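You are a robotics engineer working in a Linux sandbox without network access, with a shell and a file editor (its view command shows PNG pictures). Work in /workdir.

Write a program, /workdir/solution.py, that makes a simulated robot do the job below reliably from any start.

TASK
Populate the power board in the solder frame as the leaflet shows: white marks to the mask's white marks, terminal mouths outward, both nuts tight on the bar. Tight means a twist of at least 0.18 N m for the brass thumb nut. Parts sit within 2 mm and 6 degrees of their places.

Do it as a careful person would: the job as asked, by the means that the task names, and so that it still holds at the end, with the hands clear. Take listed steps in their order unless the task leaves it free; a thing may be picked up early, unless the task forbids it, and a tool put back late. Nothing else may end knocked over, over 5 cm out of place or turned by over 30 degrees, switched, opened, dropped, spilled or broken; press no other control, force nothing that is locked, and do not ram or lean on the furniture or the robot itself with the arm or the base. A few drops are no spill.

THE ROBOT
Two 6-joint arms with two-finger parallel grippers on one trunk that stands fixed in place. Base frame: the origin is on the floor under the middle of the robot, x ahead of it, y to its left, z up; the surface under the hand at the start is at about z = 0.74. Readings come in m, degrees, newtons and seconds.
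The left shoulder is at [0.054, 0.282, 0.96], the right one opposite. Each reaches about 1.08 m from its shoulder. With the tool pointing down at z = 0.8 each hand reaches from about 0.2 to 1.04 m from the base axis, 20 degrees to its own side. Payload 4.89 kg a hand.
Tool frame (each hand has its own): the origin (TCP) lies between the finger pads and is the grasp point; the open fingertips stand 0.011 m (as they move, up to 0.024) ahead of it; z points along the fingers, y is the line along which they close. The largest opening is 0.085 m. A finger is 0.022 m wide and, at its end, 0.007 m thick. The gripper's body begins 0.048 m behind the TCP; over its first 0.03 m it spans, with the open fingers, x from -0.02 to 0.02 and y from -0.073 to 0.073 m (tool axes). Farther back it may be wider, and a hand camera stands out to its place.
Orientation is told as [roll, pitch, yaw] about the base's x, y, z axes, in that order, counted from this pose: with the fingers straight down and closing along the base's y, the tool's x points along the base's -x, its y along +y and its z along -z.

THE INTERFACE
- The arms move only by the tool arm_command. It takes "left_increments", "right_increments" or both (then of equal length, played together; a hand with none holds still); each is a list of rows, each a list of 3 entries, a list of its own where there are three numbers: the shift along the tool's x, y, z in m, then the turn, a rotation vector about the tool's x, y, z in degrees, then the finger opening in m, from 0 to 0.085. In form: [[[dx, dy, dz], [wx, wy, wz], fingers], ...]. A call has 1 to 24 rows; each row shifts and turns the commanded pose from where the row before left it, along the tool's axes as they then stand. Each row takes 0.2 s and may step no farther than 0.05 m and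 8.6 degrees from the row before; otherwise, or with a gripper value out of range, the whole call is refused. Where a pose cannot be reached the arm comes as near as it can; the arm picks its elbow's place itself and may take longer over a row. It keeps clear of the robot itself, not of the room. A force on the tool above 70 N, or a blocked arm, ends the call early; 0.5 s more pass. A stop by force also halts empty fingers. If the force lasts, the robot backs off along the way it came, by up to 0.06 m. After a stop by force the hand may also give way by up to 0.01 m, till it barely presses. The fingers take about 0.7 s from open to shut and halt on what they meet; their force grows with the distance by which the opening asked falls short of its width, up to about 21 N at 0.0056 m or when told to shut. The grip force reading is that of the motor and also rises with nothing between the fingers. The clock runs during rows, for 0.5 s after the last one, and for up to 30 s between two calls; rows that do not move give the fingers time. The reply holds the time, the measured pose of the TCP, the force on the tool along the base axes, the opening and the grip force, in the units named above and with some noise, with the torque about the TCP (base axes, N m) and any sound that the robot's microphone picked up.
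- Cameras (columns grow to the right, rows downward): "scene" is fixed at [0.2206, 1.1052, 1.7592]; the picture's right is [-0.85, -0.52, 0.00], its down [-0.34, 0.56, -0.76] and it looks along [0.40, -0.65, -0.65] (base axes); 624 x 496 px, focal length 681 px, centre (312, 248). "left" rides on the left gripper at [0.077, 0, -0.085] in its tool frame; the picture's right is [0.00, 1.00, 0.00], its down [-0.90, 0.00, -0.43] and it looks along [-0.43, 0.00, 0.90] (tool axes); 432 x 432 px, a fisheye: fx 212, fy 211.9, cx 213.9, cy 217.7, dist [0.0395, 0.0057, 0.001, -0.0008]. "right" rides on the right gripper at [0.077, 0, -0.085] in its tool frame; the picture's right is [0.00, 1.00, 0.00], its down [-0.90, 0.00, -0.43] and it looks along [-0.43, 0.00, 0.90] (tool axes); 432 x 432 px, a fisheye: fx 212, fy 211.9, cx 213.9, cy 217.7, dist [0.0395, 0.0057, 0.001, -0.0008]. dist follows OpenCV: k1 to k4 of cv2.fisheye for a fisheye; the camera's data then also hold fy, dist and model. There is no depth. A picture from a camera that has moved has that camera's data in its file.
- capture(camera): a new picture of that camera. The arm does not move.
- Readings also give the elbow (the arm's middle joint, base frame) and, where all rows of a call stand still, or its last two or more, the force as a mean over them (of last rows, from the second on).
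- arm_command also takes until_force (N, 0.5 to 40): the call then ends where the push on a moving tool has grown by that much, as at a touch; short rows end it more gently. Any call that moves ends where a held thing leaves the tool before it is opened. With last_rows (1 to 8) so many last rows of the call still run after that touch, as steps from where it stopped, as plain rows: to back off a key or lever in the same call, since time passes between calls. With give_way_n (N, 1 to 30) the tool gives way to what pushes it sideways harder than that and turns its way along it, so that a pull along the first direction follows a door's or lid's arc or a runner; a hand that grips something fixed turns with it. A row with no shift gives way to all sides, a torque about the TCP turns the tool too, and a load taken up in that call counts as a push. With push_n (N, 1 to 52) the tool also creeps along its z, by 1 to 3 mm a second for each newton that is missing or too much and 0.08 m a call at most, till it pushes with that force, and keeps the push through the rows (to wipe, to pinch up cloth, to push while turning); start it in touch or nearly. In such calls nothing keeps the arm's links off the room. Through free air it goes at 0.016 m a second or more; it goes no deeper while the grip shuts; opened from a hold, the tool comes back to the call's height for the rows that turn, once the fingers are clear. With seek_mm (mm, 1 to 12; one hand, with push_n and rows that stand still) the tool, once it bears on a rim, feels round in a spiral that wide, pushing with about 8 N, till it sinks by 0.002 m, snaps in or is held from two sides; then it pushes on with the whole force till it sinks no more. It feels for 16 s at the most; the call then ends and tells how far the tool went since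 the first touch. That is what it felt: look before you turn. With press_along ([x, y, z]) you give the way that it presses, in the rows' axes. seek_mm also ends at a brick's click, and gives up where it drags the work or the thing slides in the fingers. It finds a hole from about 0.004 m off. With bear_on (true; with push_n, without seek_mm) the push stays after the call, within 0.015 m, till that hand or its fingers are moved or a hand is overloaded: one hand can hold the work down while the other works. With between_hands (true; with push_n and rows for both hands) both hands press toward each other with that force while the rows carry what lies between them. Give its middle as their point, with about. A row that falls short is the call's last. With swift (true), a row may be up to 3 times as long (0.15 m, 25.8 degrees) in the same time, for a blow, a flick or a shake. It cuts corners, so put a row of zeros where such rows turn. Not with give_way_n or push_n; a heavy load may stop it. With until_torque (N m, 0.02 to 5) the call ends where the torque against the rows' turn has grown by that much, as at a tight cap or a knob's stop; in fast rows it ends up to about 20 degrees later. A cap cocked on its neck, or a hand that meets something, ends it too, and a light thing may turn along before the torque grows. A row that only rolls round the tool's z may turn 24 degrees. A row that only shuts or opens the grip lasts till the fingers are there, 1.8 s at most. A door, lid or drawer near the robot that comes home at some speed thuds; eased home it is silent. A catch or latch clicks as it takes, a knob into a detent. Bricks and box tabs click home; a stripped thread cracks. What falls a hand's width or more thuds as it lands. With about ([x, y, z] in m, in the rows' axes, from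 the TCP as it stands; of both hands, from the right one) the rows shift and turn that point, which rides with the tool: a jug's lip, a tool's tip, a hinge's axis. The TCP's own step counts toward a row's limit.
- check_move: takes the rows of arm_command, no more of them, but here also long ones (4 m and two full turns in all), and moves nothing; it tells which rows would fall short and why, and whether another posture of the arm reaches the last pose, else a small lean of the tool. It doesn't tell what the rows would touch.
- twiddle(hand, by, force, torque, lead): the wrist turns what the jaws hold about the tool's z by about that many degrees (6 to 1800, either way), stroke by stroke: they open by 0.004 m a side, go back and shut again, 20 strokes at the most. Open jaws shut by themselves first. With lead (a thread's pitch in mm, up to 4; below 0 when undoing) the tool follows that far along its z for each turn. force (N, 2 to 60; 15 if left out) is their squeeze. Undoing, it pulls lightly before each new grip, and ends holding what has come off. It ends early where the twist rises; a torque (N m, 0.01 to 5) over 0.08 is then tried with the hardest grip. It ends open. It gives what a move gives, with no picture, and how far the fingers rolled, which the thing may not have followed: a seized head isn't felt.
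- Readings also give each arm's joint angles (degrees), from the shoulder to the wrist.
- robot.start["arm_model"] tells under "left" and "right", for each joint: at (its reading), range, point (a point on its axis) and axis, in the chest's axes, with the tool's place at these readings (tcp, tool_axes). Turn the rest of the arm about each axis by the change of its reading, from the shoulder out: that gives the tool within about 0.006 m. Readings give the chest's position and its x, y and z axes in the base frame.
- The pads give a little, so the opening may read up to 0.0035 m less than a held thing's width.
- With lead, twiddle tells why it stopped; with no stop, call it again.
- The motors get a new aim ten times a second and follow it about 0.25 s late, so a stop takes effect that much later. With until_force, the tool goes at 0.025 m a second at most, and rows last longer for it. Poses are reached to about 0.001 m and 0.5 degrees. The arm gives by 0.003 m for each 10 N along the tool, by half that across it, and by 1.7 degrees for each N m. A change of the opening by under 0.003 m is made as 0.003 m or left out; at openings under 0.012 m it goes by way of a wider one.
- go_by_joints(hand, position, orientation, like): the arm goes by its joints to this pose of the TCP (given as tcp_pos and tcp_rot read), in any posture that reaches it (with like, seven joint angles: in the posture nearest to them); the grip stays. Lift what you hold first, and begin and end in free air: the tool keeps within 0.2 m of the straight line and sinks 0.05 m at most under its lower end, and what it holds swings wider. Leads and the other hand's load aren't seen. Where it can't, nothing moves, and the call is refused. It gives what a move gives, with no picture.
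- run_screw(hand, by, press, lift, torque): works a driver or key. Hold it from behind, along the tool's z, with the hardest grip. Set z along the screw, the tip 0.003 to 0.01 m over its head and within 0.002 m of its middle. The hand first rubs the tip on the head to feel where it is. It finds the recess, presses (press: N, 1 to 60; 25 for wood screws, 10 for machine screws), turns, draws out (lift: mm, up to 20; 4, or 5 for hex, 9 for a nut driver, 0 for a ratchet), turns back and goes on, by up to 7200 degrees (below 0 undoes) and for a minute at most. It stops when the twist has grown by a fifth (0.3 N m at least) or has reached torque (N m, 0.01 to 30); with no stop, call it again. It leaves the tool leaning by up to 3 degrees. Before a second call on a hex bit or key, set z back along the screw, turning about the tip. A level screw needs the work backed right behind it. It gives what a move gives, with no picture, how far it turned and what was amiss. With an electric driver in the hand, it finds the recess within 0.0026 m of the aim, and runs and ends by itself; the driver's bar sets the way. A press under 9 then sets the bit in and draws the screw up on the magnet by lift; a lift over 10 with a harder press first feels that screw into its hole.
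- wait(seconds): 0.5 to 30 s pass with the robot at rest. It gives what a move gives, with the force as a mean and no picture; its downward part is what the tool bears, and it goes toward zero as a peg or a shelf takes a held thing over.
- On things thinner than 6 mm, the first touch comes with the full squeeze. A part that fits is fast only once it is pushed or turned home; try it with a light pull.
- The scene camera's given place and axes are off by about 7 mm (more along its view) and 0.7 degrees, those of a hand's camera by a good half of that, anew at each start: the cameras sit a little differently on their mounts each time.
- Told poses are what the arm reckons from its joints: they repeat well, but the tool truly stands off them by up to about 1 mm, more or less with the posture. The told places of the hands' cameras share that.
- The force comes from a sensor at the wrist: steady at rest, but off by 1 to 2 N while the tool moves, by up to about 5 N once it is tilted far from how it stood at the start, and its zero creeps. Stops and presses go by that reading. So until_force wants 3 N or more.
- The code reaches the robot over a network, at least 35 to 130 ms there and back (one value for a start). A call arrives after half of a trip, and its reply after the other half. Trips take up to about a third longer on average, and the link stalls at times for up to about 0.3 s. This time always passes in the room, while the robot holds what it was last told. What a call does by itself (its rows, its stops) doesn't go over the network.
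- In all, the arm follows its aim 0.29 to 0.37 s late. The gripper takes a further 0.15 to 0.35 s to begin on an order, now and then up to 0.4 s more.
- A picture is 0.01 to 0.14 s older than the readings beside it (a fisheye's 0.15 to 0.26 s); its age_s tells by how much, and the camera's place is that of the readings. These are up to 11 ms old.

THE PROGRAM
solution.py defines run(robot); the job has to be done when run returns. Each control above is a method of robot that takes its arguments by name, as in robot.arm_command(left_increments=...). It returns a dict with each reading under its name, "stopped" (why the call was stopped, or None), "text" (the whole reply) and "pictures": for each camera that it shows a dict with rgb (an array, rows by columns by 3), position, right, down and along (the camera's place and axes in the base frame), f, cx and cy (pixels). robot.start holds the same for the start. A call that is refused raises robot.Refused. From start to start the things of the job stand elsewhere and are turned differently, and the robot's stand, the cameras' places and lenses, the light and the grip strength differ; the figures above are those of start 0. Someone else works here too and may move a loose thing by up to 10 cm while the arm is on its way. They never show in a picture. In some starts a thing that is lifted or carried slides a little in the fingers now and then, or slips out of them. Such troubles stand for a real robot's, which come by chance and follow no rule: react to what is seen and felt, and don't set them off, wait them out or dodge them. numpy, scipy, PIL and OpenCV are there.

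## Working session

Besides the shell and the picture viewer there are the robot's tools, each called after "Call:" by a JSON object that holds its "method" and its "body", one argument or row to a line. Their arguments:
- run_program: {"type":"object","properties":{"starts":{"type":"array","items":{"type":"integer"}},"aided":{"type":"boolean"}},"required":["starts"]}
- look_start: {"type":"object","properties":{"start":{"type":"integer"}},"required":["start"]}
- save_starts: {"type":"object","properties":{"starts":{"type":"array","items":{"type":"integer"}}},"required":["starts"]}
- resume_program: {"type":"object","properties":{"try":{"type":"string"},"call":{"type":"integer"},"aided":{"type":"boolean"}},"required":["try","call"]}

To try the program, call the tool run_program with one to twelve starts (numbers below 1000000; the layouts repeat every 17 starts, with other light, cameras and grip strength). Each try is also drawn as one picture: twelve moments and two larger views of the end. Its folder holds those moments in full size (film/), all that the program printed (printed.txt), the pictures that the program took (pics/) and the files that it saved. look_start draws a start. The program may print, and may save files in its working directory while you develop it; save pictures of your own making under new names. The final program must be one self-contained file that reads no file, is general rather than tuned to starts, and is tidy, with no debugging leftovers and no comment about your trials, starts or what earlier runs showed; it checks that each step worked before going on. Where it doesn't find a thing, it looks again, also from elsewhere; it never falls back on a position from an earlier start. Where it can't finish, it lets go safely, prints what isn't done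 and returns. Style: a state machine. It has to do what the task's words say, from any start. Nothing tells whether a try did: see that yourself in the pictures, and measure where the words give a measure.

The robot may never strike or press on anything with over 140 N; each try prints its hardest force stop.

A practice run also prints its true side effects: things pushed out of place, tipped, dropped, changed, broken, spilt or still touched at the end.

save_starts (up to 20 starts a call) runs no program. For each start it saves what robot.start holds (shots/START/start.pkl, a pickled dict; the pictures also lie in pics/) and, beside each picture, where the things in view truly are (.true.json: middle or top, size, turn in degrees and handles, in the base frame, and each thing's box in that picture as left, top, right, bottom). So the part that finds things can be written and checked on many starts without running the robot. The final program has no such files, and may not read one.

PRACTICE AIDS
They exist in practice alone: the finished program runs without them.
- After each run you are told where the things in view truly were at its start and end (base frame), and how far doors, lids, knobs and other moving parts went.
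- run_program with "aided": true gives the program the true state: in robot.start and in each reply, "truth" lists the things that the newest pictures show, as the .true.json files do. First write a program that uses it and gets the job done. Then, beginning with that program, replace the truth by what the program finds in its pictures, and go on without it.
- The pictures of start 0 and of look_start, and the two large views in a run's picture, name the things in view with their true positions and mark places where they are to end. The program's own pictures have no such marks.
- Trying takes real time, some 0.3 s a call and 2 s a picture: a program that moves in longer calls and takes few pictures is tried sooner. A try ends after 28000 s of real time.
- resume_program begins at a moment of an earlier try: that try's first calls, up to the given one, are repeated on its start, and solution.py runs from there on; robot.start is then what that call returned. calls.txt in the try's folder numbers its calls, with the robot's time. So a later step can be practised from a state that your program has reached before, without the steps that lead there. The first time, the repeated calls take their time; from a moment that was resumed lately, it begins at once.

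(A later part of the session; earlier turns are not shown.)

```bash
cd /workdir; cat src/f_*.py
```

```text
# ---------------------------------------------------------------- what is known of the table

ROUGH, FINE, SEATED = 4 * MM, 0.8 * MM, 0.2 * MM
FARTHEST = 1.1
HEIGHTS = (0.0, 0.012, 0.024, 0.036, 0.048)
LARGE = {FRAME: 1, BOARD: 1, MASK: 1, BAR: 1, FOAM: 2}


class Thing:
    """One thing on the table; doubt is how far off its pose may be, seat its pose in the frame once it is put in."""

    def __init__(self, kind, T, doubt=ROUGH):
        self.kind, self.T, self.doubt = kind, T, doubt
        self.seat, self.merit, self.sureness = None, 1.0, 0.0

    @property
    def at(self):
        return self.T[:3, 3]

    def bodies(self):
        return [put(self.T, solid) for solid in self.kind.solids]

    def distance(self, point):
        """How far its outline, seen from above, is from a point (below 0 inside)."""
        rim = put(self.T, self.kind.corners)[:, :2].astype(np.float32)
        return -cv2.pointPolygonTest(rim[hull_order(rim)], tuple(np.float64(point[:2])), True)


def level(T, height):
    return flat(T[0, 3], T[1, 3], TABLE + height, yaw_of(T))


def views_of(point, views, count=4):
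    """The nearest views that show this point."""
    shown = [view for view in views if view.clear(view.project(np.array([point])))[0]
             and unit(point - view.eye) @ view.T[:3, 2] > 0.6]
    return sorted(shown, key=lambda view: np.linalg.norm(view.eye - point))[:count]


def fit_mount(T, views):
    """From one camera's views of the frame near T: the share of edges that agree, its pose, the camera's correction."""
    def fit(start):
        x, share = fit_outline(views, FRAME.edges, lambda x, k: start @ twist(x),
                               [0.005, 0.005, 0.0002, 0.001, 0.001, 0.03] + [0.004] * 3 + [0.01] * 3,
                               (12, 8, 5, 3, 2, 1.5), lambda x: twist(x[6:]))
        return share, level(start @ twist(x), 0.0), twist(x[6:])

    fits = [fit(start) for start in T @ FRAME.turns]
    for way in range(0, 360, 60):
        if max(share for share, _, _ in fits) < 0.72:
            fits += [fit(shift(0.008 * around(float(way))) @ start) for start in T @ FRAME.turns]
    return max(fits, key=lambda item: item[0])


class World:
    def __init__(self):
        self.things = []
        self.table = np.ones(CHART_SHAPE, bool)
        self.leaflet = shift(9, 0, 0)

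    def all(self, kind):
        return [thing for thing in self.things if thing.kind is kind]

    def loose_parts(self):
        return [thing for thing in self.things if thing.kind in PARTS and thing.seat is None]

    @property
    def frame(self):
        return self.all(FRAME)[0]

    def fit_frame(self, views, rough=False):
        """Refit the frame, by its mask once that is in, and carry along what sits in it; False if it is not there."""
        guide = next((mask for mask in self.all(MASK) if mask.seat is not None), self.frame)
        seat = np.eye(4) if guide.seat is None else guide.seat
        guide.T = level(guide.T, seat[2, 3])
        if self.fit_large(guide, views, rough) < 0.5:
            return False
        self.move_frame(guide.T @ inv(seat))
        return True

    def move_frame(self, T):
        self.frame.T = T
        for thing in self.things:
            if thing.seat is not None:
                thing.T = T @ thing.seat

    def heights(self, things):
        """A chart of the height of these things' tops."""
        image = np.zeros(CHART_SHAPE, np.float32)
        for body in sorted((body for thing in things for body in thing.bodies()), key=lambda body: body[:, 2].max()):
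            paint(image, np.eye(4), body, float(body[:, 2].max() - TABLE))
        return image

    def ground(self):
        """A chart of the height of the plates that a part may lie on."""
        image = self.heights([thing for thing in self.things if thing.kind in LARGE])
        return cv2.morphologyEx(np.minimum(image, MASK_TOP * MM), cv2.MORPH_OPEN, disc(0.006))

    def leaflet_room(self, points):
        """How far points are from the leaning leaflet."""
        p = put(inv(self.leaflet), points)
        return np.maximum.reduce([abs(p[..., 0]) - LEAFLET_WIDTH * MM / 2, p[..., 2] - LEAFLET_HEIGHT * MM,
                                  p[..., 2] * LEAFLET_RUN / LEAFLET_HEIGHT - p[..., 1]])

    def unhidden(self, views, point, skip=None):
        """The views, with all that may stand between the camera and a small thing at this point marked as blocked."""
        walls = []
        for thing in self.things:
            if thing is not skip and thing.distance(point) < 0.07:
                for body in thing.bodies():
                    planes = ConvexHull(body).equations
                    walls.append((body, planes[np.argmax(planes @ [*point, 1])]))
        return [view.without([body for body, wall in walls if wall @ [*view.eye, 1] < 0]) for view in views]

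    def uncovered(self, views, large):
        """The views, with all that stands higher than a large thing's plate marked as blocked."""
        plate = TABLE if large.kind is FRAME else large.bodies()[0][:, 2].max()
        bodies = [body for thing in self.things if thing is not large and large.distance(thing.at) < 0.05
                  for body in thing.bodies() if body[:, 2].max() > plate]
        return [view.without(bodies) for view in views]

    def map_table(self, views):
        """Find the foot of the leaflet, and the cells of the chart that are table top in front of it."""
        bare = cv2.morphologyEx((chart(views, 0.0, "table") > 0).astype(np.uint8), cv2.MORPH_OPEN, disc(0.002))
        _, labels, stats, _ = cv2.connectedComponentsWithStats(cv2.morphologyEx(bare, cv2.MORPH_CLOSE, disc(0.006)))
        top = labels == 1 + np.argmax(stats[1:, cv2.CC_STAT_AREA])
        self.table = cv2.fillConvexPoly(np.zeros_like(bare), cv2.convexHull(cv2.findNonZero(bare * top)), 1)
        white = np.where(self.table, chart(views, 0.0, "white"), -1).astype(np.float32)
        T, score = match_shape(white, [slab(LEAFLET_WIDTH, 24, 0, 1, (0, 12)) * MM],
                               [slab(LEAFLET_WIDTH + 50, 36, 0, 1, (0, 6)) * MM], np.arange(-130, -49, 2))
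        if score > 0.25:
            self.leaflet = T
        self.table = (self.table > 0) & (self.leaflet_room(chart_points(0.0)) > 0.002)

    def fit_large(self, thing, views, rough=False):
        """Fit a large thing that lies level; returns the share of its edges that agree."""
        views = self.uncovered(views, thing)
        play, reaches_px = (0.005, (8, 5, 3, 2, 1.5)) if rough else (0.002, (4, 3, 2, 1.5))
        T, share = refine(thing.kind, thing.T, views, (play, play, 0.0005), (0.003, 0.003, 0.03), reaches_px)
        if share >= 0.5:
            thing.T = T
        return share

    def fit_leaning(self, thing, views, play, lean, reaches_px):
        """A pose of a large thing that is free to lean, and the share of its edges that agree. The bar won't roll."""
        spread = [play] * 3 + [0.003 if thing.kind is BAR else lean, lean, lean]
        x, share = fit_outline(self.uncovered(views, thing), thing.kind.edges, lambda x, k: thing.T @ twist(x),
                               spread, reaches_px)
        return thing.T @ twist(x), share

    def fit_loose(self, thing, views):
        """Fit a large thing that may have come to lie on something; returns the share of its edges that agree."""
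        share = self.fit_large(thing, views, True)
        T, free_share = self.fit_leaning(thing, views, 0.006, 0.08, (12, 8, 5, 3, 2, 1.5))
        if free_share > max(share + 0.08, 0.5):
            thing.T, share = T, free_share
        return share

    def in_window(self, thing):
        """Does a part reach down into the mask?"""
        return thing.kind in PARTS and put(thing.T, np.vstack(thing.kind.solids))[:, 2].min() < TABLE + 16 * MM and any(
            mask.seat is not None and mask.distance(thing.at) < -0.008 for mask in self.all(MASK))

    def outline_views(self, views, thing):
        """The views, with all that may hide a part's outline marked as blocked."""
        views, sunk = self.unhidden(views, thing.at, thing), put(thing.T, np.vstack(thing.kind.solids))
        sunk[:, 2] = np.minimum(sunk[:, 2], TABLE + (MASK_TOP - 1) * MM)
        return [view.without([sunk], 0) for view in views] if self.in_window(thing) else views

    def confirm(self, thing, view):
        """Is the thing still where it was seen? Its place is set right by this one view."""
        views = self.uncovered([view], thing) if thing.kind in LARGE else self.unhidden([view], thing.at, thing)
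        T, share = refine(thing.kind, thing.T, views, (MM, MM, 0.3 * MM), (0.005, 0.005, 0.02))
        if share < 0.5 or outline_gap(thing.kind, T, thing.T) > 3.5 * MM:
            return False
        thing.T = T
        return thing.kind in LARGE or likeness(thing.kind, T, views)[0] > 0.05

    def fit_sunk(self, thing, views, askew=False):
        """Fit a part that stands in a window or on a post, or may hang there askew; False if it is not there."""
        kind, outlines = thing.kind, self.outline_views(views, thing)
        T, share = refine(kind, thing.T, outlines, (0.3 * MM, 0.3 * MM, 2 * MM), 0.02, (6, 4, 3, 2, 1.5))
        leans = [(0, 0)] + [(12, way) for way in range(0, 360, 60)]
        for lift, (lean, way) in product((3, 7) if askew and share < 0.6 else (), leans):
            start = nudged(thing.T, np.r_[0, 0, lift * MM, np.radians(lean) * around(float(way))])
            other, more = refine(kind, start, outlines, 2 * MM, 0.1)
            T, share = (other, more - 0.12) if more - 0.12 > share else (T, share)
        if share < (0.45 if len(views) == 1 else 0.37) or likeness(kind, T, outlines).mean() < 0:
            return False
        thing.T, thing.sureness = orient(kind, T, self.unhidden(views, thing.at, thing))
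        return True

    def misplacement(self, thing, seat, views):
        """How far (m) the views show the thing beside or above this pose in the frame, and by how many degrees
        turned; None if they don't show it there."""
        kind = thing.kind
        thing.T = self.frame.T @ seat
        if not self.fit_frame(views) and kind is not MASK:
            return None
        goal = thing.T = self.frame.T @ seat
        if kind in LARGE:
            T, share = self.fit_leaning(thing, views, 1.5 * MM, 0.02, (6, 4, 3, 2, 1.5))
            if share < 0.45:
                return None
            thing.T, thing.sureness = T, 9.0
        elif not self.fit_sunk(thing, views):
            return None
        off = put(thing.T, kind.solids[0]) - put(goal, kind.solids[0]) if kind in LARGE else [thing.at - goal[:3, 3]]
        return (max(np.linalg.norm(np.mean(off, 0)[:2]), np.max(off, 0)[2] - MM),
                min(angle_between(thing.T @ turn(Z, yaw), goal) for yaw in kind.alike))

    def find_large(self, kind, views, heights=(0.0,)):
        """Look for the things of a large kind on the whole table, lying at about one of these heights."""
        self.things = [thing for thing in self.things if thing.kind is not kind]
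        charts = [np.where(self.table, chart(views, height + kind.solids[0][:, 2].max() - kind.bottom, kind.colour), -1)
                  .astype(np.float32) for height in heights]
        fit = self.fit_loose if len(heights) > 1 else partial(self.fit_large, rough=True)
        for _ in range(LARGE[kind]):
            rivals = []
            for height, evidence in zip(heights, charts):
                T, score = match_flat(kind, evidence)
                near = views_of(T[:3, 3], views) or views
                for half in kind.turns if score >= 0.25 else ():
                    thing = Thing(kind, raised(T, height) @ half)
                    rivals.append((fit(thing, near) - 0.05 * (height > 0), thing, near))
            if rivals:
                _, thing, near = max(rivals, key=lambda rival: rival[0])
                thing.T = orient(kind, thing.T, near)[0]
                self.things.append(thing)
                paint(charts[0], thing.T, kind.corners, -1.0)

    def fit_part(self, thing, views):
        """Refit a part where it was last seen; False if the pictures do not all show it there."""
        views = self.outline_views(views_of(thing.at, views, 5), thing)
        if not views:
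            return True
        T, share = refine(thing.kind, thing.T, views, thing.doubt + MM, 60 * thing.doubt, (3, 2, 1.5))
        if share < 0.55 or likeness(thing.kind, T, views).min() < 0.15:
            return False
        thing.T = T
        return True

    def identify(self, colour, point, views, doubt):
        """The part of this colour that best explains what shows near a point, or None."""
        views = self.unhidden(views_of(point, views), point)
        if len(views) < 2:
            return None
        ground = self.ground()
        floor, ground = (float(image[chart_cells(point)]) for image in (ground, cv2.dilate(ground, disc(0.016))))
        fits = [(*locate_part(kind, views, point, floor, ground), kind) for kind in PARTS
                if kind.shades[0] == colour or kind is PURPLE and colour == "black"]
        T, merit, kind = max(fits, key=lambda fit: fit[1])
        taken = [body for thing in self.things if thing.distance(T[:3, 3]) < 0 and (thing.kind in LARGE or thing.doubt < ROUGH)
                 for body in thing.bodies()]
        if merit < (1.0 if doubt == FINE else 0.92) or any(inside(body, T[None, :3, 3], MM)[0] for body in taken):
            return None
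        thing = Thing(kind, T, doubt)
        thing.merit = merit
        thing.T, thing.sureness = orient(kind, T, views)
        return thing

    def spots(self, views, colour, centre, radius):
        """The middles of the patches within the radius that have this colour and no known cause."""
        ground = self.ground() + 0.008
        points = chart_points(ground)
        area = (np.linalg.norm(points[..., :2] - centre[:2], axis=2) < radius) & (points[..., 0] < FARTHEST)
        known = [body for thing in self.things if thing.distance(centre) < radius + 0.05
                 for body, shade in zip(thing.bodies(), thing.kind.shades)
                 if thing.kind in PARTS or set(shade.split()) & set(colour.split())]
        evidence = chart([view.without(known, 3) for view in views], ground, colour, 0.55 if radius > 0.5 else 0.3)
        area &= cv2.erode(self.table.astype(np.uint8), disc(0.01)) > 0
        smooth = cv2.GaussianBlur(((evidence > 0) & area).astype(np.float32), (0, 0), 2.8)
        peaks = (smooth > 0.45) & (smooth >= cv2.dilate(smooth, disc(0.014)))
        return points[peaks][np.argsort(-smooth[peaks])]

    def find_parts(self, views, centre, radius, close=0.0):
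        """Add the parts that show within the radius and are not known yet; the views are close-ups up to close."""
        for colour in dict.fromkeys(kind.colour for kind in (FILM, PURPLE, TRANSFORMER, NUT, CHOKE, BIG, TERMINAL)):
            tried = []
            for point in self.spots(views, colour, centre, radius):
                if (all(thing.distance(point) > 0.004 for thing in self.things if thing.kind in PARTS)
                        and all(np.linalg.norm(point - other) > 0.012 for other in tried)):
                    tried.append(point)
                    doubt = FINE if np.linalg.norm((point - centre)[:2]) < close else ROUGH
                    thing = self.identify(colour.split()[0], point, views, doubt)
                    self.things += [thing] if thing else []

    def suspect(self, kind, views, centre, radius):
        """Take the plainest patches of a kind's colour that nothing explains for such parts, until a closer look."""
        for point in self.spots(views, kind.colour, centre, radius)[:3]:
            if all(thing.distance(point) > 0.004 for thing in self.things if thing.kind in PARTS):
                self.things.append(Thing(kind, shift(point)))
                self.things[-1].merit = 0.5

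    def renew(self, views, centre, close):
        """Bring the loose parts near a point up to date from close-ups of it."""
        for thing in self.loose_parts():
            if np.linalg.norm((thing.at - centre)[:2]) < close and not (thing.doubt == FINE and self.fit_part(thing, views)):
                self.things.remove(thing)
        self.find_parts(views, centre, close + 0.07, close + 0.01)


class Relief:
    """For each height near a place: how far each spot is from the things that stand that high."""

    STEP, HALF, FAR = 0.5 * MM, 320, 12 * MM

    def __init__(self, world, centre, skip=None):
        self.world, self.corner = world, centre[:2] - self.HALF * self.STEP
        blocks = sorted(((body[:, 2].max() + thing.doubt + MM, body, thing.doubt) for thing in world.things
                         if thing is not skip and thing.distance(centre) < 0.17 for body in thing.bodies()),
                        key=lambda item: -item[0])
        layers = [np.full((2 * self.HALF,) * 2, self.FAR, np.float16)]
        for _, body, doubt in blocks:
            cells = ((body[:, :2] - self.corner) / self.STEP)[:, ::-1]
            free = np.ones(layers[0].shape, np.uint8)
            cv2.fillPoly(free, [np.round(cells[hull_order(cells)] * 8).astype(np.int32)], 0, shift=3)
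            room = cv2.distanceTransform(free, cv2.DIST_L2, 5) * self.STEP - doubt
            layers.append(np.minimum(layers[-1], np.minimum(room, self.FAR).astype(np.float16)))
        self.layers = np.array(layers + [-layers[0]])
        self.depths = -np.array([top for top, _, _ in blocks] + [TABLE + 0.8 * MM])

    def room(self, tools, points):
        """For a stack of tool poses, the least room beside these points of the tool."""
        p = points.astype(np.float32) @ tools[:, :3, :3].transpose(0, 2, 1).astype(np.float32)
        p += tools[:, None, :3, 3]
        cells = np.clip((p[..., :2] - self.corner) / self.STEP + 0.5, 0, 2 * self.HALF - 1).astype(np.int32)
        room = self.layers[np.searchsorted(self.depths, -p[..., 2]), cells[..., 0], cells[..., 1]].min(1)
        return np.minimum(room, self.world.leaflet_room(p[:, ::3]).min(1) - 0.008)
```

```bash
cd /workdir; cat src/g_*.py
```

```text
# ---------------------------------------------------------------- moving an arm

SAFE, LOW = TABLE + 0.072, TABLE + 0.064
ROW_STEP, ROW_TURN, ROWS = 0.046, 8.2, 24


def heading_of(side, T):
    across = posture(side, T)["across"] * [1, 1 if side == "left" else -1, 1]
    return np.degrees(np.arctan2(-across[0], across[1]))


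def wrist_rotation(side, heading, nod, swing, roll):
    """The tool's rotation for these joint values (the inverse of posture)."""
    across = around(heading + 90.0)
    nod, swing, roll = np.radians([nod, swing, roll])
    link = around(float(heading)) * np.cos(nod) + Z * np.sin(nod)
    z = np.cross(across, link) * np.cos(swing) + across * np.sin(swing)
    x = -link * np.cos(roll) + np.cross(z, link) * np.sin(roll)
    mirror = np.array([1, 1 if side == "left" else -1, 1])
    return axes(np.cross(z * mirror, x * mirror), z * mirror)[:3, :3]


def gaze(target, yaw, tilt, distance, aside=0.0):
    """The tool pose from which its camera has the target just clear of the fingers, or aside of them."""
    camera = (turn(Z, yaw) @ turn(Y, -tilt))[:3, :3] @ HAND_DOWN @ LENS_AXES
    return pose(camera, target - distance * camera @ unit(np.array([aside, -0.12, 1]))) @ inv(pose(LENS_AXES, LENS))


def within_reach(side, T, spare=0.004):
    """The pose (or stack of poses), drawn in toward the shoulder as far as the arm needs."""
    T = T.copy()
    hip = HIP * [1, 1 if side == "left" else -1, 1]
    for _ in range(3):
        q = posture(side, T)
        T[..., :3, 3] -= unit((q["centre"] - hip) * [1, 1, 0]) * np.maximum(spare - q["spare"], 0)[..., None]
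    return T


def squared(kind, T):
    """A thing's pose in the tool's frame as the shutting pads leave it: flat between them and in their middle."""
    y = T[1, :3]
    closing, solid = max(kind.faces + kind.ends, key=lambda face: abs(face[0] @ y))
    closing = unit(y * [1, 1, 0]) if kind.round and not closing[2] else closing * np.sign(closing @ y)
    middle = (solid.max(0) + solid.min(0)) / 2
    rot = cv2.Rodrigues(np.cross(T[:3, :3] @ closing, Y))[0] @ T[:3, :3]
    return pose(rot, put(T, middle) * [1, 0, 1] - rot @ middle)


class Setback(Exception):
    """A move went otherwise than planned."""


class Dropped(Setback):
    """The held thing has left the fingers."""


class Arm:
    """One arm with its gripper and camera. held is the thing in its fingers and grip that thing's pose in the tool."""

    def __init__(self, robot, side, world):
        self.robot, self.side, self.world = robot, side, world
        self.rest = tool_pose([0.55, 0.48 if side == "left" else -0.48, 1.0], [0, 0, 0])
        self.opening, self.held, self.grip, self.width = WIDEST, None, None, 0.0
        self.mount, self.cast, self.blur, self.lenses = np.eye(4), None, 8, []
        self.partner = None
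        self.note(robot.start)
        self.aim = self.T

    def note(self, reply):
        key = self.side + "_"
        self.T = tool_pose(reply[key + "tcp_pos"], reply[key + "tcp_rot"])
        self.force = np.array(reply[key + "contact_force"])
        self.torque = np.array(reply[key + "wrist_torque"])
        self.gap = reply[key + "finger_gap"]
        if self.held:
            self.held.T = self.T @ self.grip

    def torque_about(self, point):
        """The torque on the tool about the upright through a point."""
        return (self.torque + np.cross(self.T[:3, 3] - point, self.force))[2]

    def send(self, poses, still=0, **options):
        """Go through these poses; returns why the robot ended the move early, if it did.

        The next move starts from the pose that was reached, unless the fingers may have drawn the tool aside.
        """
        rows, last, stopped = [], self.aim, None
        for T in poses:
            step = inv(last) @ T
            rows.append([step[:3, 3].tolist(), np.degrees(cv2.Rodrigues(step[:3, :3])[0].ravel()).tolist(),
                         self.opening])
            last = T
        rows += [[[0.0] * 3, [0.0] * 3, self.opening]] * still
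        while rows and not stopped:
            reply = self.robot.arm_command(**{self.side + "_increments": rows[:ROWS]}, **options)
            rows, stopped = rows[ROWS:], reply["stopped"]
            self.note(reply)
        if stopped or len(poses) and (self.opening or self.held):
            last = self.T if stopped or apart(last, self.T) > 2 * MM else between(last, self.T, 0.7)
        self.aim = last
        if self.held and self.gap < self.width - 5 * MM:
            raise Dropped(f"the {self.held.kind.name} slipped out")
        if stopped and (not options or "blocked" in stopped):
            raise Setback(stopped)
        return stopped

    def follow(self, corners, step=ROW_STEP, **options):
        poses, last = [], self.aim
        for T in corners:
            n = int(max(apart(last, T) / step, angle_between(last, T) / ROW_TURN)) + 1
            poses += [between(last, T, (k + 1) / n) for k in range(n)]
            last = T
        return self.send(poses, **options)

    def feel(self, goal, force=4.0):
        """Go straight to the goal, ever more slowly, until a touch; returns how far short of it the tool stopped."""
        start, length = self.aim, max(apart(self.aim, goal), MM)
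        left = np.r_[np.arange(0, 0.012, 0.002), np.arange(0.012, 0.2, 0.005)]
        shares = 1 - left[left < length][::-1] / length
        if angle_between(start, goal) * shares[0] > ROW_TURN or angle_between(start, goal) > ROW_TURN * length / 0.005:
            raise Setback("the tool is turned too far from its aim")
        self.send([between(start, goal, share) for share in shares], still=1, until_force=force)
        return float((goal[:3, 3] - self.T[:3, 3]) @ unit(goal[:3, 3] - start[:3, 3]))

    def spin(self, poses, slowly=False, **options):
        """Go through poses that lie 10 degrees apart round the upright; a pure roll may take them two at a time."""
        if abs(poses[0][2, 2]) > 0.9999 and not slowly:
            return self.send([poses[0], *poses[len(poses) % 2 + 1::2]], **options)
        shares = (1 / 3, 2 / 3, 1) if slowly else (0.5, 1)
        return self.send([poses[0]] + [between(a, b, share) for a, b in zip(poses, poses[1:]) for share in shares],
                         **options)

    def fingers(self, opening):
        self.opening = float(np.clip(opening, 0, WIDEST))
        self.send([], still=2)

    def shut(self, thing, width):
        """Shut the fingers on a thing; False if they do not meet its width."""
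        self.fingers(0.0)
        if not width - 4 * MM < self.gap < width + 1.5 * MM:
            return False
        self.held, self.grip, self.width = thing, squared(thing.kind, inv(self.T) @ thing.T), width
        return True

    def let_go(self, play=4 * MM):
        self.held = None
        self.fingers(self.width + play)

    def corners(self):
        load = [put(self.grip, self.held.kind.corners)] if self.held else []
        return np.vstack(gripper_pieces(self.gap) + gripper_pieces(self.gap if load else self.opening) + load)

    def lifted(self, T, floor=SAFE):
        """The pose, raised until the wrist, the gripper and its load are above the floor."""
        lowest = min(put(T, self.corners())[:, 2].min(), posture(self.side, T)["underside"])
        return within_reach(self.side, raised(T, max(floor - lowest, 0)))

    def travel(self, goal, floor=SAFE, still=2):
        """Up, across above the floor within the wrist's range and clear of the leaflet, and down to the goal."""
        start, end, corners = self.lifted(self.aim, floor), self.lifted(goal, floor), self.corners()
        joints = [np.array([heading_of(self.side, T)] + [posture(self.side, T)[k] for k in ("nod", "swing", "roll")])
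                  for T in (start, end)]
        swing = joints[1] - joints[0]
        n = int(max(apart(start, end) / (0.85 * ROW_STEP), 1.1 * angle_between(start, end) / ROW_TURN,
                    1.1 * np.linalg.norm([*swing[1:3], swing[3] + swing[0]]) / ROW_TURN)) + 1
        way = [start] * (apart(start, self.aim) > MM)
        for share in np.arange(1, n) / n:
            T = self.lifted(pose(wrist_rotation(self.side, *(joints[0] + share * swing)),
                                 between(start, end, share)[:3, 3]), floor)
            while self.world.leaflet_room(put(T, corners)).min() < 0.008:
                T = shift(-0.004 * self.world.leaflet[:3, 1]) @ T
            way.append(T)
        self.follow(way + [end] * (apart(end, goal) > MM) + [goal], still=still)
        if apart(self.T, goal) > 3 * MM or angle_between(self.T, goal) > 2:
            self.follow([goal], still=2)
        if apart(self.T, goal) > 4 * MM or angle_between(self.T, goal) > 3:
            raise Setback("the arm fell short")

    def back_off(self, distance):
        """Draw the tool back along its own axis."""
        self.follow([within_reach(self.side, self.aim @ shift(0, 0, -distance))], step=0.025, still=2)

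    def rise(self, floor=SAFE):
        self.follow([within_reach(self.side, raised(self.aim, 0.025)), self.lifted(raised(self.aim, 0.025), floor)],
                    step=0.02, still=2)

    def park(self):
        if apart(self.T, self.rest) > 0.02:
            self.travel(self.rest, still=0)

    def look(self):
        """A colour-balanced picture with both grippers marked as blocked."""
        view = View(self.robot.capture(camera=self.side)["pictures"][self.side], self.mount)
        self.lenses.append(inv(self.T) @ view.told)
        lens = np.mean(self.lenses, 0)
        view.tool = view.told @ inv(pose(Rotation.from_matrix(lens[:3, :3]).as_matrix(), lens[:3, 3]))
        view.arm, other = self, self.partner
        fingers = gripper_pieces(max(self.gap, self.width - MM) if self.held else self.gap)[:11]
        view = view.without([put(view.tool, piece) for piece in fingers], self.blur)
        if apart(other.T, self.T) < 0.3:
            view = view.without([put(other.T, piece) for piece in gripper_pieces(other.gap)], self.blur + 1)
        if self.cast is None:
            spots = view.project(block(np.arange(0.68, 0.95, 0.01), np.arange(-0.4, 0.6, 0.01), [TABLE]))
            colours = view.read(view.rgb, spots)[view.clear(spots)] + 1
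            self.cast = view.table_tint(np.median(np.log(colours[:, ::2] / colours[:, 1:2]), 0), (0.05, 0.04, 0.03))[0]
        view.balance(self.cast)
        return view

    def fit_grip(self, views, wide=False, marks=True):
        """Refit how the held thing sits in the fingers, and with marks which way round; returns the share of its
        edges that agree, and the offset at which the other arm's camera sees it."""
        kind, pivot = self.held.kind, shift(0, 0, tip_reach(self.width) - 0.006)
        spread = np.r_[1.5 * MM, 0.4 * MM, 1.5 * MM, 0.012, 0.07, 0.012, [0.8 * MM] * 3]
        views = [view.moved(self.T @ inv(view.tool)) if view.arm is self else view for view in views]

        def fit(grip, freedom=1.0):
            def place(x, k):
                return shift(x[6:] * (views[k].arm is not self)) @ self.T @ pivot @ twist(x) @ inv(pivot) @ grip

            x, share = fit_outline(views, kind.edges, place, spread * ([freedom] * 6 + [1] * 3), (4, 3, 2, 1.5))
            return share, pivot @ twist(x) @ inv(pivot) @ grip, x[6:]

        starts = [(0, 0, 0)] + wide * [(x, z, a) for x in (-4, 0, 4) for z in (-4, 0, 4, 8) for a in (-24, -12, 0, 12, 24)]
        fits = [fit(pivot @ shift(x * MM, 0, z * MM) @ turn(Y, a) @ inv(pivot) @ self.grip) for x, z, a in starts]
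        loose = max(fits, key=lambda item: item[0] - 8 * outline_gap(kind, item[1], self.grip))
        firm = fit(self.grip, 0.06)
        share, grip, offset = firm if firm[0] > max(loose[0] - 0.08, 0.55) else loose
        if share > 0.45:
            views = [view if view.arm is self else view.moved(shift(-offset)) for view in views]
            self.held.T = self.T @ grip
            if marks and kind in PARTS:
                self.held.T = orient(kind, self.held.T, views, 0.3 + min(self.held.sureness, 0.6))[0]
            self.grip = inv(self.T) @ self.held.T
        return share, offset
```

```bash
cd /workdir; cat src/h_*.py
```

```text
# ---------------------------------------------------------------- choosing grips

NO_WAY = -99.0
PICK_PLAY, PLACE_PLAY, NUT_OPENING = 5 * MM, 2.5 * MM, 34 * MM


@lru_cache
def gripper_points(width, play):
    """Points on the edges of a gripper that stands open by play around a thing of this width."""
    points = []
    for k, piece in enumerate(gripper_pieces(width + play)):
        faces = ConvexHull(piece).simplices
        for a, b in {tuple(sorted(pair)) for pair in np.vstack([faces[:, :2], faces[:, 1:], faces[:, ::2]])}:
            if k < 2 and min(piece[a, 2], piece[b, 2]) < piece[:, 2].max() and np.any(piece[a, :2] != piece[b, :2]):
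                continue
            step = 0.0025 if k < 4 else 0.008 if k < 11 else 0.02
            points.append(np.linspace(piece[a], piece[b], int(np.linalg.norm(piece[a] - piece[b]) / step) + 2))
    points = np.vstack(points) + (tip_reach(width) - tip_reach(width + play)) * Z
    return points[np.unique(np.round(points / (1.2 * MM)), axis=0, return_index=True)[1]]


@lru_cache
def gripper_boxes(width):
    """Middles and half sizes of boxes that hold the gripper as it comes, shuts, opens and leaves."""
    boxes = []
    for k, (shut, wide) in enumerate(zip(gripper_pieces(width), gripper_pieces(width + 8 * MM))):
        both, margin = np.vstack([shut, wide, wide - 0.025 * Z]), (0.7 if k < 4 else 3) * MM
        boxes.append([(both.max(0) + both.min(0)) / 2, np.ptp(both, axis=0) / 2 + margin])
    return np.array(boxes, np.float32).transpose(1, 0, 2)


def grippers_clear(steps, width, other_width, count=None, spare=0.0):
    """For a stack of poses of one gripper in the frame of another: do their first pieces stay apart?"""
    def parted(R, t, mine, theirs):
        centres, sizes = theirs[0] @ R.transpose(0, 2, 1) + t[:, None], theirs[1] @ abs(R).transpose(0, 2, 1)
        return (abs(centres[:, None] - mine[0][:, None]) > sizes[:, None] + mine[1][:, None] + spare).any(3)

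    a, b = gripper_boxes(width)[:, :count], gripper_boxes(other_width)[:, :count]
    R, t = steps[:, :3, :3].astype(np.float32), steps[:, :3, 3].astype(np.float32)
    back = parted(R.transpose(0, 2, 1), -np.einsum("nij,ni->nj", R, t), b, a)
    return (parted(R, t, a, b) | back.transpose(0, 2, 1)).all((1, 2))


class Grips:
    """Ways to hold a thing: tool poses in its frame, the width between the pads, and how firm the hold is.

    With rake, the tool stands that far off the thing's middle, and the shutting fingers draw the thing in.
    """

    def __init__(self, tools, widths, merits, rake=0.0):
        self.tools, self.widths, self.merits, self.rake = np.array(tools), np.array(widths), np.array(merits), rake

    def __getitem__(self, chosen):
        return Grips(self.tools[chosen], self.widths[chosen], self.merits[chosen], self.rake)

    def raking(self, rake):
        return Grips(np.concatenate([self.tools @ shift(0, way * rake, 0) for way in (1, -1)]),
                     np.tile(self.widths, 2), np.tile(self.merits, 2), rake)


def contact_patch(solid, closing, up):
    """Points of the face that a pad bears on, moved to the solid's middle plane."""
    across, depth = np.cross(up, closing), solid @ closing
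    face = solid[depth > depth.max() - 0.45 * MM] @ np.array([across, up]).T
    grid = block(np.arange(-24, 24.1), np.arange(-23.5, 40), [0])[:, :2] * MM + [face[:, 0].mean(), 0]
    grid = grid[inside(face, grid, 0.2 * MM)]
    return grid[:, :1] * across + grid[:, 1:] * up + (depth.max() + depth.min()) / 2 * closing


def pad_depth(points, tools, width):
    """For a stack of tool poses: how far within the pads' outline these points lie."""
    p = np.einsum("npi,nij->npj", points - tools[:, None, :3, 3], tools[:, :3, :3])
    behind = tip_reach(width) - p[..., 2]
    return np.minimum.reduce([11 * MM - abs(p[..., 0]), behind, 37 * MM - behind])


def hold_merit(patch, tools, width):
    """For a stack of tool poses: how well the pads hold this patch against turning and pushing."""
    depth = pad_depth(patch, tools, width)
    weight = (depth > MM) + 1e-9
    middle = weight @ patch / weight.sum(1)[:, None]
    spread = np.sqrt(np.sum(weight * np.sum((patch - middle[:, None]) ** 2, 2), 1) / weight.sum(1))
    lever = np.linalg.norm((middle - patch.mean(0))[:, :2], axis=1)
    merit = np.minimum(spread / (4.5 * MM), 1) + 0.5 * np.minimum(depth.max(1) / (8 * MM), 1) - lever / (25 * MM)
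    return np.where((depth.max(1) > 3.5 * MM) & (spread > 1.8 * MM), merit, NO_WAY)


@lru_cache
def grips_of(kind, endwise):
    """The grips on a kind's sides, or those on its top and its leads."""
    tools, widths, merits, up = [], [], [], Y if endwise else Z
    tilts = range(-180, 180, 15) if kind in PARTS else range(-50, 51, 10)
    for closing, solid in kind.ends if endwise else kind.faces:
        width, patch = round(float(np.ptp(solid @ closing)), 4), contact_patch(solid, closing, up)
        width = next((known for known in set(widths) if abs(known - width) < 0.5 * MM), width)
        poses = []
        for tilt in tilts:
            T = axes(closing, -up, patch.mean(0)) @ turn(Y, tilt)
            first = put(inv(T), patch)[:, 2].min() - 0.5 * MM - tip_reach(width)
            poses += [T @ shift(aside * MM, 0, first + depth * MM)
                      for aside in range(-16, 17, 4) for depth in (5, 7.5, 10, 13, 16, 20, 25)]
        poses = np.array(poses)
        merit = hold_merit(patch, poses, width)
        if endwise:
            leads = np.array([[x, y, 0] for x, y in kind.leads]) * MM * (not kind.round)
            merit[pad_depth(leads, poses, width).max(1) < 2.5 * MM] = NO_WAY
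        poses, merit = poses[merit > 0], merit[merit > 0]
        poses, merit = np.concatenate([poses, poses @ turn(Z, 180)]), np.tile(merit, 2)
        for other in kind.solids:
            if not inside(other, patch.mean(0)[None])[0]:
                corners = np.vstack(gripper_pieces(width)) if kind in LARGE else gripper_points(width, 0.0)[::2]
                points = corners @ poses[:, :3, :3].transpose(0, 2, 1) + poses[:, None, :3, 3]
                clear = (points[..., 2].min(1) > other[:, 2].max() + 3 * MM if kind in LARGE
                         else ~inside(other, points, 0.2 * MM).any(1))
                poses, merit = poses[clear], merit[clear]
        tools, widths, merits = tools + list(poses), widths + [width] * len(poses), merits + list(merit)
    if kind.borders:
        tools = np.array(tools)
        stripe_shows = np.clip(1.5 * unit(tools[:, :2, :3] @ LENS)[:, 0], -1, 0) * (tools[:, 2, 2] < -0.55)
        merits = merits - 0.3 * stripe_shows - 0.15
    return Grips(tools, widths, merits)


def grips_for(thing, endwise=False):
    """The grips of its kind; on a round thing that lies, so turned that some of them close level."""
    grips, up = grips_of(thing.kind, endwise), thing.T[2, :3]
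    if not thing.kind.borders or abs(up[2]) > 0.9:
        return grips
    return Grips(turn(Z, np.degrees(np.arctan2(up[1], up[0]))) @ grips.tools, grips.widths, grips.merits)


def last_resorts(thing):
    """Sets of grips for a part that no plain grip can take: by its ends, and raking it in."""
    sides, ends = grips_for(thing), [grips_for(thing, True)] if thing.kind.ends else []
    return ends + [grips.raking(rake * MM) for rake in (10, 19) for grips in [sides] + ends]


def ease(side, tools):
    """For a stack of tool poses: up to 0 the more easily the arm takes them, NO_WAY if it cannot."""
    q = posture(side, tools)
    value = (np.minimum(q["spare"] / 0.03, 1) - 1) * 0.25 - (q["roll"] / 166) ** 4 * 0.2 - (q["swing"] / 72) ** 4 * 0.3
    return np.where(reaches(side, tools), value, NO_WAY)


def rate(side, T, grips, relief, play, enough):
    """How good each grip is for taking or leaving a thing at pose T; enough is the room that would do."""
    tools = T @ grips.tools
    tilt = np.degrees(np.arccos(np.clip(-tools[:, 2, 2], -1, 1)))
    value = np.full(len(tools), NO_WAY)
    k = np.flatnonzero(tilt < 56)
    value[k] = (grips.merits[k] - 0.8 * (tilt[k] / 45) ** 2 - 0.6 * abs(tools[k, 2, 1]) * (T[2, 2] < 0.9)
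                + np.minimum(ease(side, tools[k]), ease(side, raised(tools[k], 0.03))))
    for width in np.unique(grips.widths):
        points = gripper_points(width, play)
        for sample in (points[points[:, 2] > points[:, 2].max() - MM], points[::7], points) if relief else ():
            k = np.flatnonzero((value > NO_WAY / 2) & (grips.widths == width))
            room = np.concatenate([relief.room(tools[part], sample) for part in np.array_split(k, len(k) // 800 + 1)])
            value[k] += np.where(room > 0, (np.minimum(room / enough, 1) - 1) * (sample is points), NO_WAY)
    return value


def rate_pick(side, thing, grips, relief):
    return np.min([rate(side, thing.T, grips, relief, PICK_PLAY + more, 4 * MM)
                   for more in {0.0, grips.rake, 2 * grips.rake}], 0)


def rate_place(side, goals, grips, relief, sink=1.2 * MM, play=PLACE_PLAY):
    """For each grip, the value of the best of these equally good goals, and which that is.

    sink and play are what is kept in hand for a grip that turns out deeper or wider than it was meant.
    """
    values = np.array([rate(side, raised(goal, -sink), grips, relief, play, 2 * MM) for goal in goals])
    return values.max(0), values.argmax(0)


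def meeting(left, right, station):
    """Given both tools' poses in a held thing's frame: its easiest pose over the station, or None."""
    down, across = unit(left[:3, 2] + right[:3, 2]), unit(right[:3, 2] - left[:3, 2])
    poses = np.array([turn(Z, a) @ turn(Y, b) @ turn(X, c) @ axes(Y, -Z) @ inv(axes(across, down))
                      for a in (0, 20, -20, 40, -40) for b in (0, 20, -20, 40, -40) for c in (0, 15, -15)])
    corners = np.vstack([put(tool, np.vstack(gripper_pieces(0.04))) for tool in (left, right)])
    poses[:, :3, 3] = station
    poses[:, 2, 3] = SAFE - (poses[:, 2, :3] @ corners.T).min(1)
    value = -0.003 * np.array([angle_between(poses[0], T) for T in poses]) - 3 * (poses[:, 2, 3] - SAFE)
    for side, tool in zip(SIDES, (left, right)):
        value += np.minimum(ease(side, poses @ tool), ease(side, poses @ tool @ shift(0, 0, -0.09)))
    return poses[np.argmax(value)] if value.max() > NO_WAY / 2 else None


def spread_sample(values, count):
    """Indices of usable values: all of the best ones, and ever fewer of the rest."""
    order = np.argsort(-values)[:np.sum(values > NO_WAY / 2)]
    return order[np.unique((np.linspace(0, 1, count) ** 2 * (len(order) - 1)).astype(int))] if len(order) else order


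def best_handover(side, giving, give_values, taking, take_values, station, spare=0.0):
    """The best pair of grips for passing a thing from this side's hand to the other: (value, give, take, pose)."""
    givers = spread_sample(give_values, 260)
    takers = spread_sample(take_values, 260 if len(givers) > 20 else 3000)
    a, b = (index.ravel() for index in np.meshgrid(givers, takers))
    facing = np.sum(giving.tools[a, :3, 2] * taking.tools[b, :3, 2], 1)
    value = give_values[a] + take_values[b] - 0.4 * facing ** 2
    order = np.argsort(-value)
    order = order[(facing[order] < 0.58) & (facing[order] > -0.72)]
    tries = 0
    for chunk in np.array_split(order, len(order) // 1500 + 1):
        steps = np.linalg.inv(giving.tools[a[chunk]]) @ taking.tools[b[chunk]]
        widths = np.c_[giving.widths[a[chunk]], taking.widths[b[chunk]]]
        clear = np.ones(len(chunk), bool)
        for pair in np.unique(widths, axis=0):
            for count in (4, None):
                k = clear & (widths == pair).all(1)
                clear[k] = grippers_clear(steps[k], *pair, count, spare)
        for k in chunk[clear]:
            tools = [giving.tools[a[k]], taking.tools[b[k]]]
            T, tries = meeting(*(tools if side == "left" else tools[::-1]), station), tries + 1
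            if T is not None:
                return value[k], a[k], b[k], T
            if tries > 60:
                return None
    return None


def other_side(side):
    return SIDES[side == "left"]


def plan_carry(world, thing, grips, goals, station=None, sink=1.2 * MM):
    """The best first grip for bringing a thing to one of the goals: (value, side, grip), or None.

    With a station, the thing may be passed from hand to hand there.
    """
    here, there = Relief(world, thing.at, thing), Relief(world, goals[0][:3, 3], thing)
    picks = {side: rate_pick(side, thing, grips, here) for side in SIDES}
    places = {side: rate_place(side, goals, grips, there, sink)[0] for side in SIDES}
    plans = []
    for side in SIDES:
        direct = picks[side] + places[side]
        plans.append((direct.max(), side, np.argmax(direct)))
        if station is not None:
            pair = best_handover(side, grips, picks[side], grips, places[other_side(side)], station, MM)
            plans += [(pair[0] - 0.7, side, pair[1])] if pair else []
    value, side, k = max(plans)
    return (value, side, grips[[k]]) if value > NO_WAY / 2 else None


def open_space(world, skip=(), foam_too=True):
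    """A chart of how far each cell is from the table's edge and from the things on it."""
    free = world.table.astype(np.uint8)
    for thing in world.things:
        if thing not in skip and (foam_too or thing.kind is not FOAM):
            paint(free, thing.T, thing.kind.corners, 0)
    for pad in [] if foam_too else world.all(FOAM):
        rim = np.zeros_like(free)
        paint(rim, pad.T, FOAM.corners, 1)
        free[rim > cv2.erode(rim, disc(0.002))] = 0
    return cv2.distanceTransform(free, cv2.DIST_L2, 5) * CHART_STEP


def middle_ground(points):
    """Up to 0 the better both arms reach these points from above."""
    return -sum(np.maximum(np.linalg.norm(points[..., :2] - HIP[:2] * [1, s], axis=-1) - 0.84, 0) for s in (1, -1)) * 6


def choose_station(world):
    """A place that both arms reach and where a part that slips lands on the table, off the frame."""
    points = chart_points(0.0)
    space = open_space(world, [thing for thing in world.things if thing.kind is not FRAME])
    value = np.minimum(space, 0.09) * 12 + middle_ground(points) - 2.5 * abs(points[..., 1]) - (points[..., 0] < 0.64)
    return points[np.unravel_index(np.argmax(value), CHART_SHAPE)]


def resting_spots(world, kind, lie, skip, count=1200):
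    """Poses, turned from lie about the upright, at which a thing lies free; and how good each is."""
    small = kind in PARTS
    space, ground = open_space(world, skip, not small), world.heights(world.all(FOAM))
    corners = put(pose(lie[:3, :3]), kind.corners)
    rim = along_loop(corners[hull_order(corners[:, :2])] * [1, 1, 0], 0.008)[0]
    cells = chart_points(ground)[::5, ::5][space[::5, ::5] > 0.008]
    liking = middle_ground(cells) * (1 if small else 0.2) - np.linalg.norm((cells - lie[:3, 3])[:, :2], axis=1)
    turns = np.array([turn(Z, yaw) for yaw in range(0, 360, 30 if small else 15)])
    room = np.array([space[chart_cells(cells[:, None] + put(T, np.vstack([rim, rim * 0.7, rim * 0.35])))].min(1)
                     for T in turns])
    k, cell = np.nonzero(room > 0.005)
    values = np.minimum(room[k, cell] / (0.03 if small else 0.015), 1) + liking[cell]
    best = np.argsort(-values)[:count * 3:3]
    poses = turns[k[best]] @ lie
    poses[:, :3, 3] = cells[cell[best]] - corners[:, 2].min() * Z
    return poses, values[best]


def best_reach(side, poses, grips, values):
    """For a stack of poses of a thing: the best value that this arm gets there with one of these grips."""
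    k = spread_sample(values, 40)
    tools = poses[:, None] @ grips.tools[k]
    return np.max(values[k] + ease(side, tools), 1, initial=NO_WAY)


def plan_shift(world, thing, grips, goals, station):
    """A free spot to put a thing down first, from which it can be brought to a goal: (spot, plan), or None."""
    here = Relief(world, thing.at, thing)
    picks = {side: rate_pick(side, thing, grips, here) for side in SIDES}
    if max(values.max() for values in picks.values()) < NO_WAY / 2:
        return None
    poses, values = resting_spots(world, thing.kind, thing.T, [thing] * (thing.kind in LARGE))
    values = values + np.maximum(*(best_reach(side, poses, grips, picks[side]) for side in SIDES))
    if goals and thing.kind in LARGE:
        there = Relief(world, goals[0][:3, 3], thing)
        ends = {side: rate_place(side, goals, grips, there)[0] for side in SIDES}
        values = values + np.maximum(*(best_reach(side, poses, grips, ends[side]) for side in SIDES))
    was, tried = thing.T, []
    for spot in poses[np.argsort(-values)[:np.sum(values > NO_WAY / 2)]]:
        if len(tried) < 6 and all(apart(spot, T) > 0.03 or angle_between(spot, T) > 40 for T in tried):
            tried.append(spot)
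            plan, thing.T = plan_carry(world, thing, grips, [spot], sink=-MM), spot
            onward = plan and (not goals or plan_carry(world, thing, grips_for(thing), goals, station))
            thing.T = was
            if onward:
                return spot, plan
    return None


def plan_stroke(world, side, nut):
    """The longest run of tool poses, 10 degrees apart, in which this arm can turn a nut clockwise on its stud."""
    relief, best = Relief(world, nut.at, nut), []
    for tilt in (0, 10, -10, 20, -20, 30, -30):
        grip = axes(Y, -Z) @ turn(Y, tilt) @ shift(0, 0, 3.5 * MM - tip_reach(0.025))
        tools = np.array([flat(*nut.at, yaw_of(nut.T) - yaw) @ grip for yaw in range(0, 720, 10)])
        usable = reaches(side, raised(tools, -THREAD)) & reaches(side, raised(tools, 0.015))
        usable &= relief.room(raised(tools, -THREAD), gripper_points(0.025, NUT_OPENING - 0.025)) > 0
        roll, run = posture(side, tools)["roll"], []
        for k, T in enumerate(tools):
            run = run + [T] if usable[k] and (abs(roll[k] - roll[k - 1]) < 90 if run else k % 3 == 0) else []
            best = run if len(run) > len(best) + 3 * (tilt != 0) else best
    return np.array(best[:(len(best) - 1) // 3 * 3 + 1])


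def choose_gazes(world, side, target, distance, count, facing=0 * Z):
    """Tool poses that show a point from well spread sides, in the order of the wrist's roll; and their worth."""
    choices = np.array(list(product(range(-180, 180, 20), (-25, -10, 5, 20, 32, 44), distance * np.array([1, 1.2, 1.5]),
                                    (-0.75, 0, 0.75))))
    tools = np.array([gaze(target, *choice) for choice in choices])
    points, rays = gripper_points(WIDEST, 0.0)[::3], unit(tools[:, :3, :3] @ LENS + tools[:, :3, 3] - target)
    value = (ease(side, tools) - abs(np.degrees(np.arccos(rays[:, 2])) - 38) / 45
             - 1.2 * (choices[:, 2] / distance - 1) - 0.4 * abs(choices[:, 3]))
    low = (tools[:, 2, :3] @ points.T).min(1) + tools[:, 2, 3]
    value[(low < LOW) | (world.leaflet_room(points @ tools[:, :3, :3].transpose(0, 2, 1)
                                            + tools[:, None, :3, 3]).min(1) < 0.012)] = NO_WAY
    tops = world.heights([thing for thing in world.things if thing.kind in LARGE or thing.distance(target) > 0])
    sights = (target + block((-0.007, 0.007), (-0.007, 0.007), [0])[:, None, None]
              + rays[:, None] * np.arange(0.012, 0.08, 0.004)[:, None])
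    value += 3 * rays @ facing - 2 * (tops[chart_cells(sights)] > sights[..., 2] - TABLE).any(2).mean(0)
    chosen, spread, worth = [], np.ones(len(tools)), 0.0
    while len(chosen) < count and value.max() > NO_WAY / 2:
        chosen.append(np.argmax(value + 2.2 * spread))
        worth += 3 + value[chosen[-1]] + 2.2 * spread[chosen[-1]]
        spread = np.minimum(spread, np.linalg.norm(rays - rays[chosen[-1]], axis=1) * (count / 3.3))
        value[chosen[-1]] = NO_WAY
    return sorted(tools[chosen], key=lambda T: posture(side, T)["roll"]), worth
```

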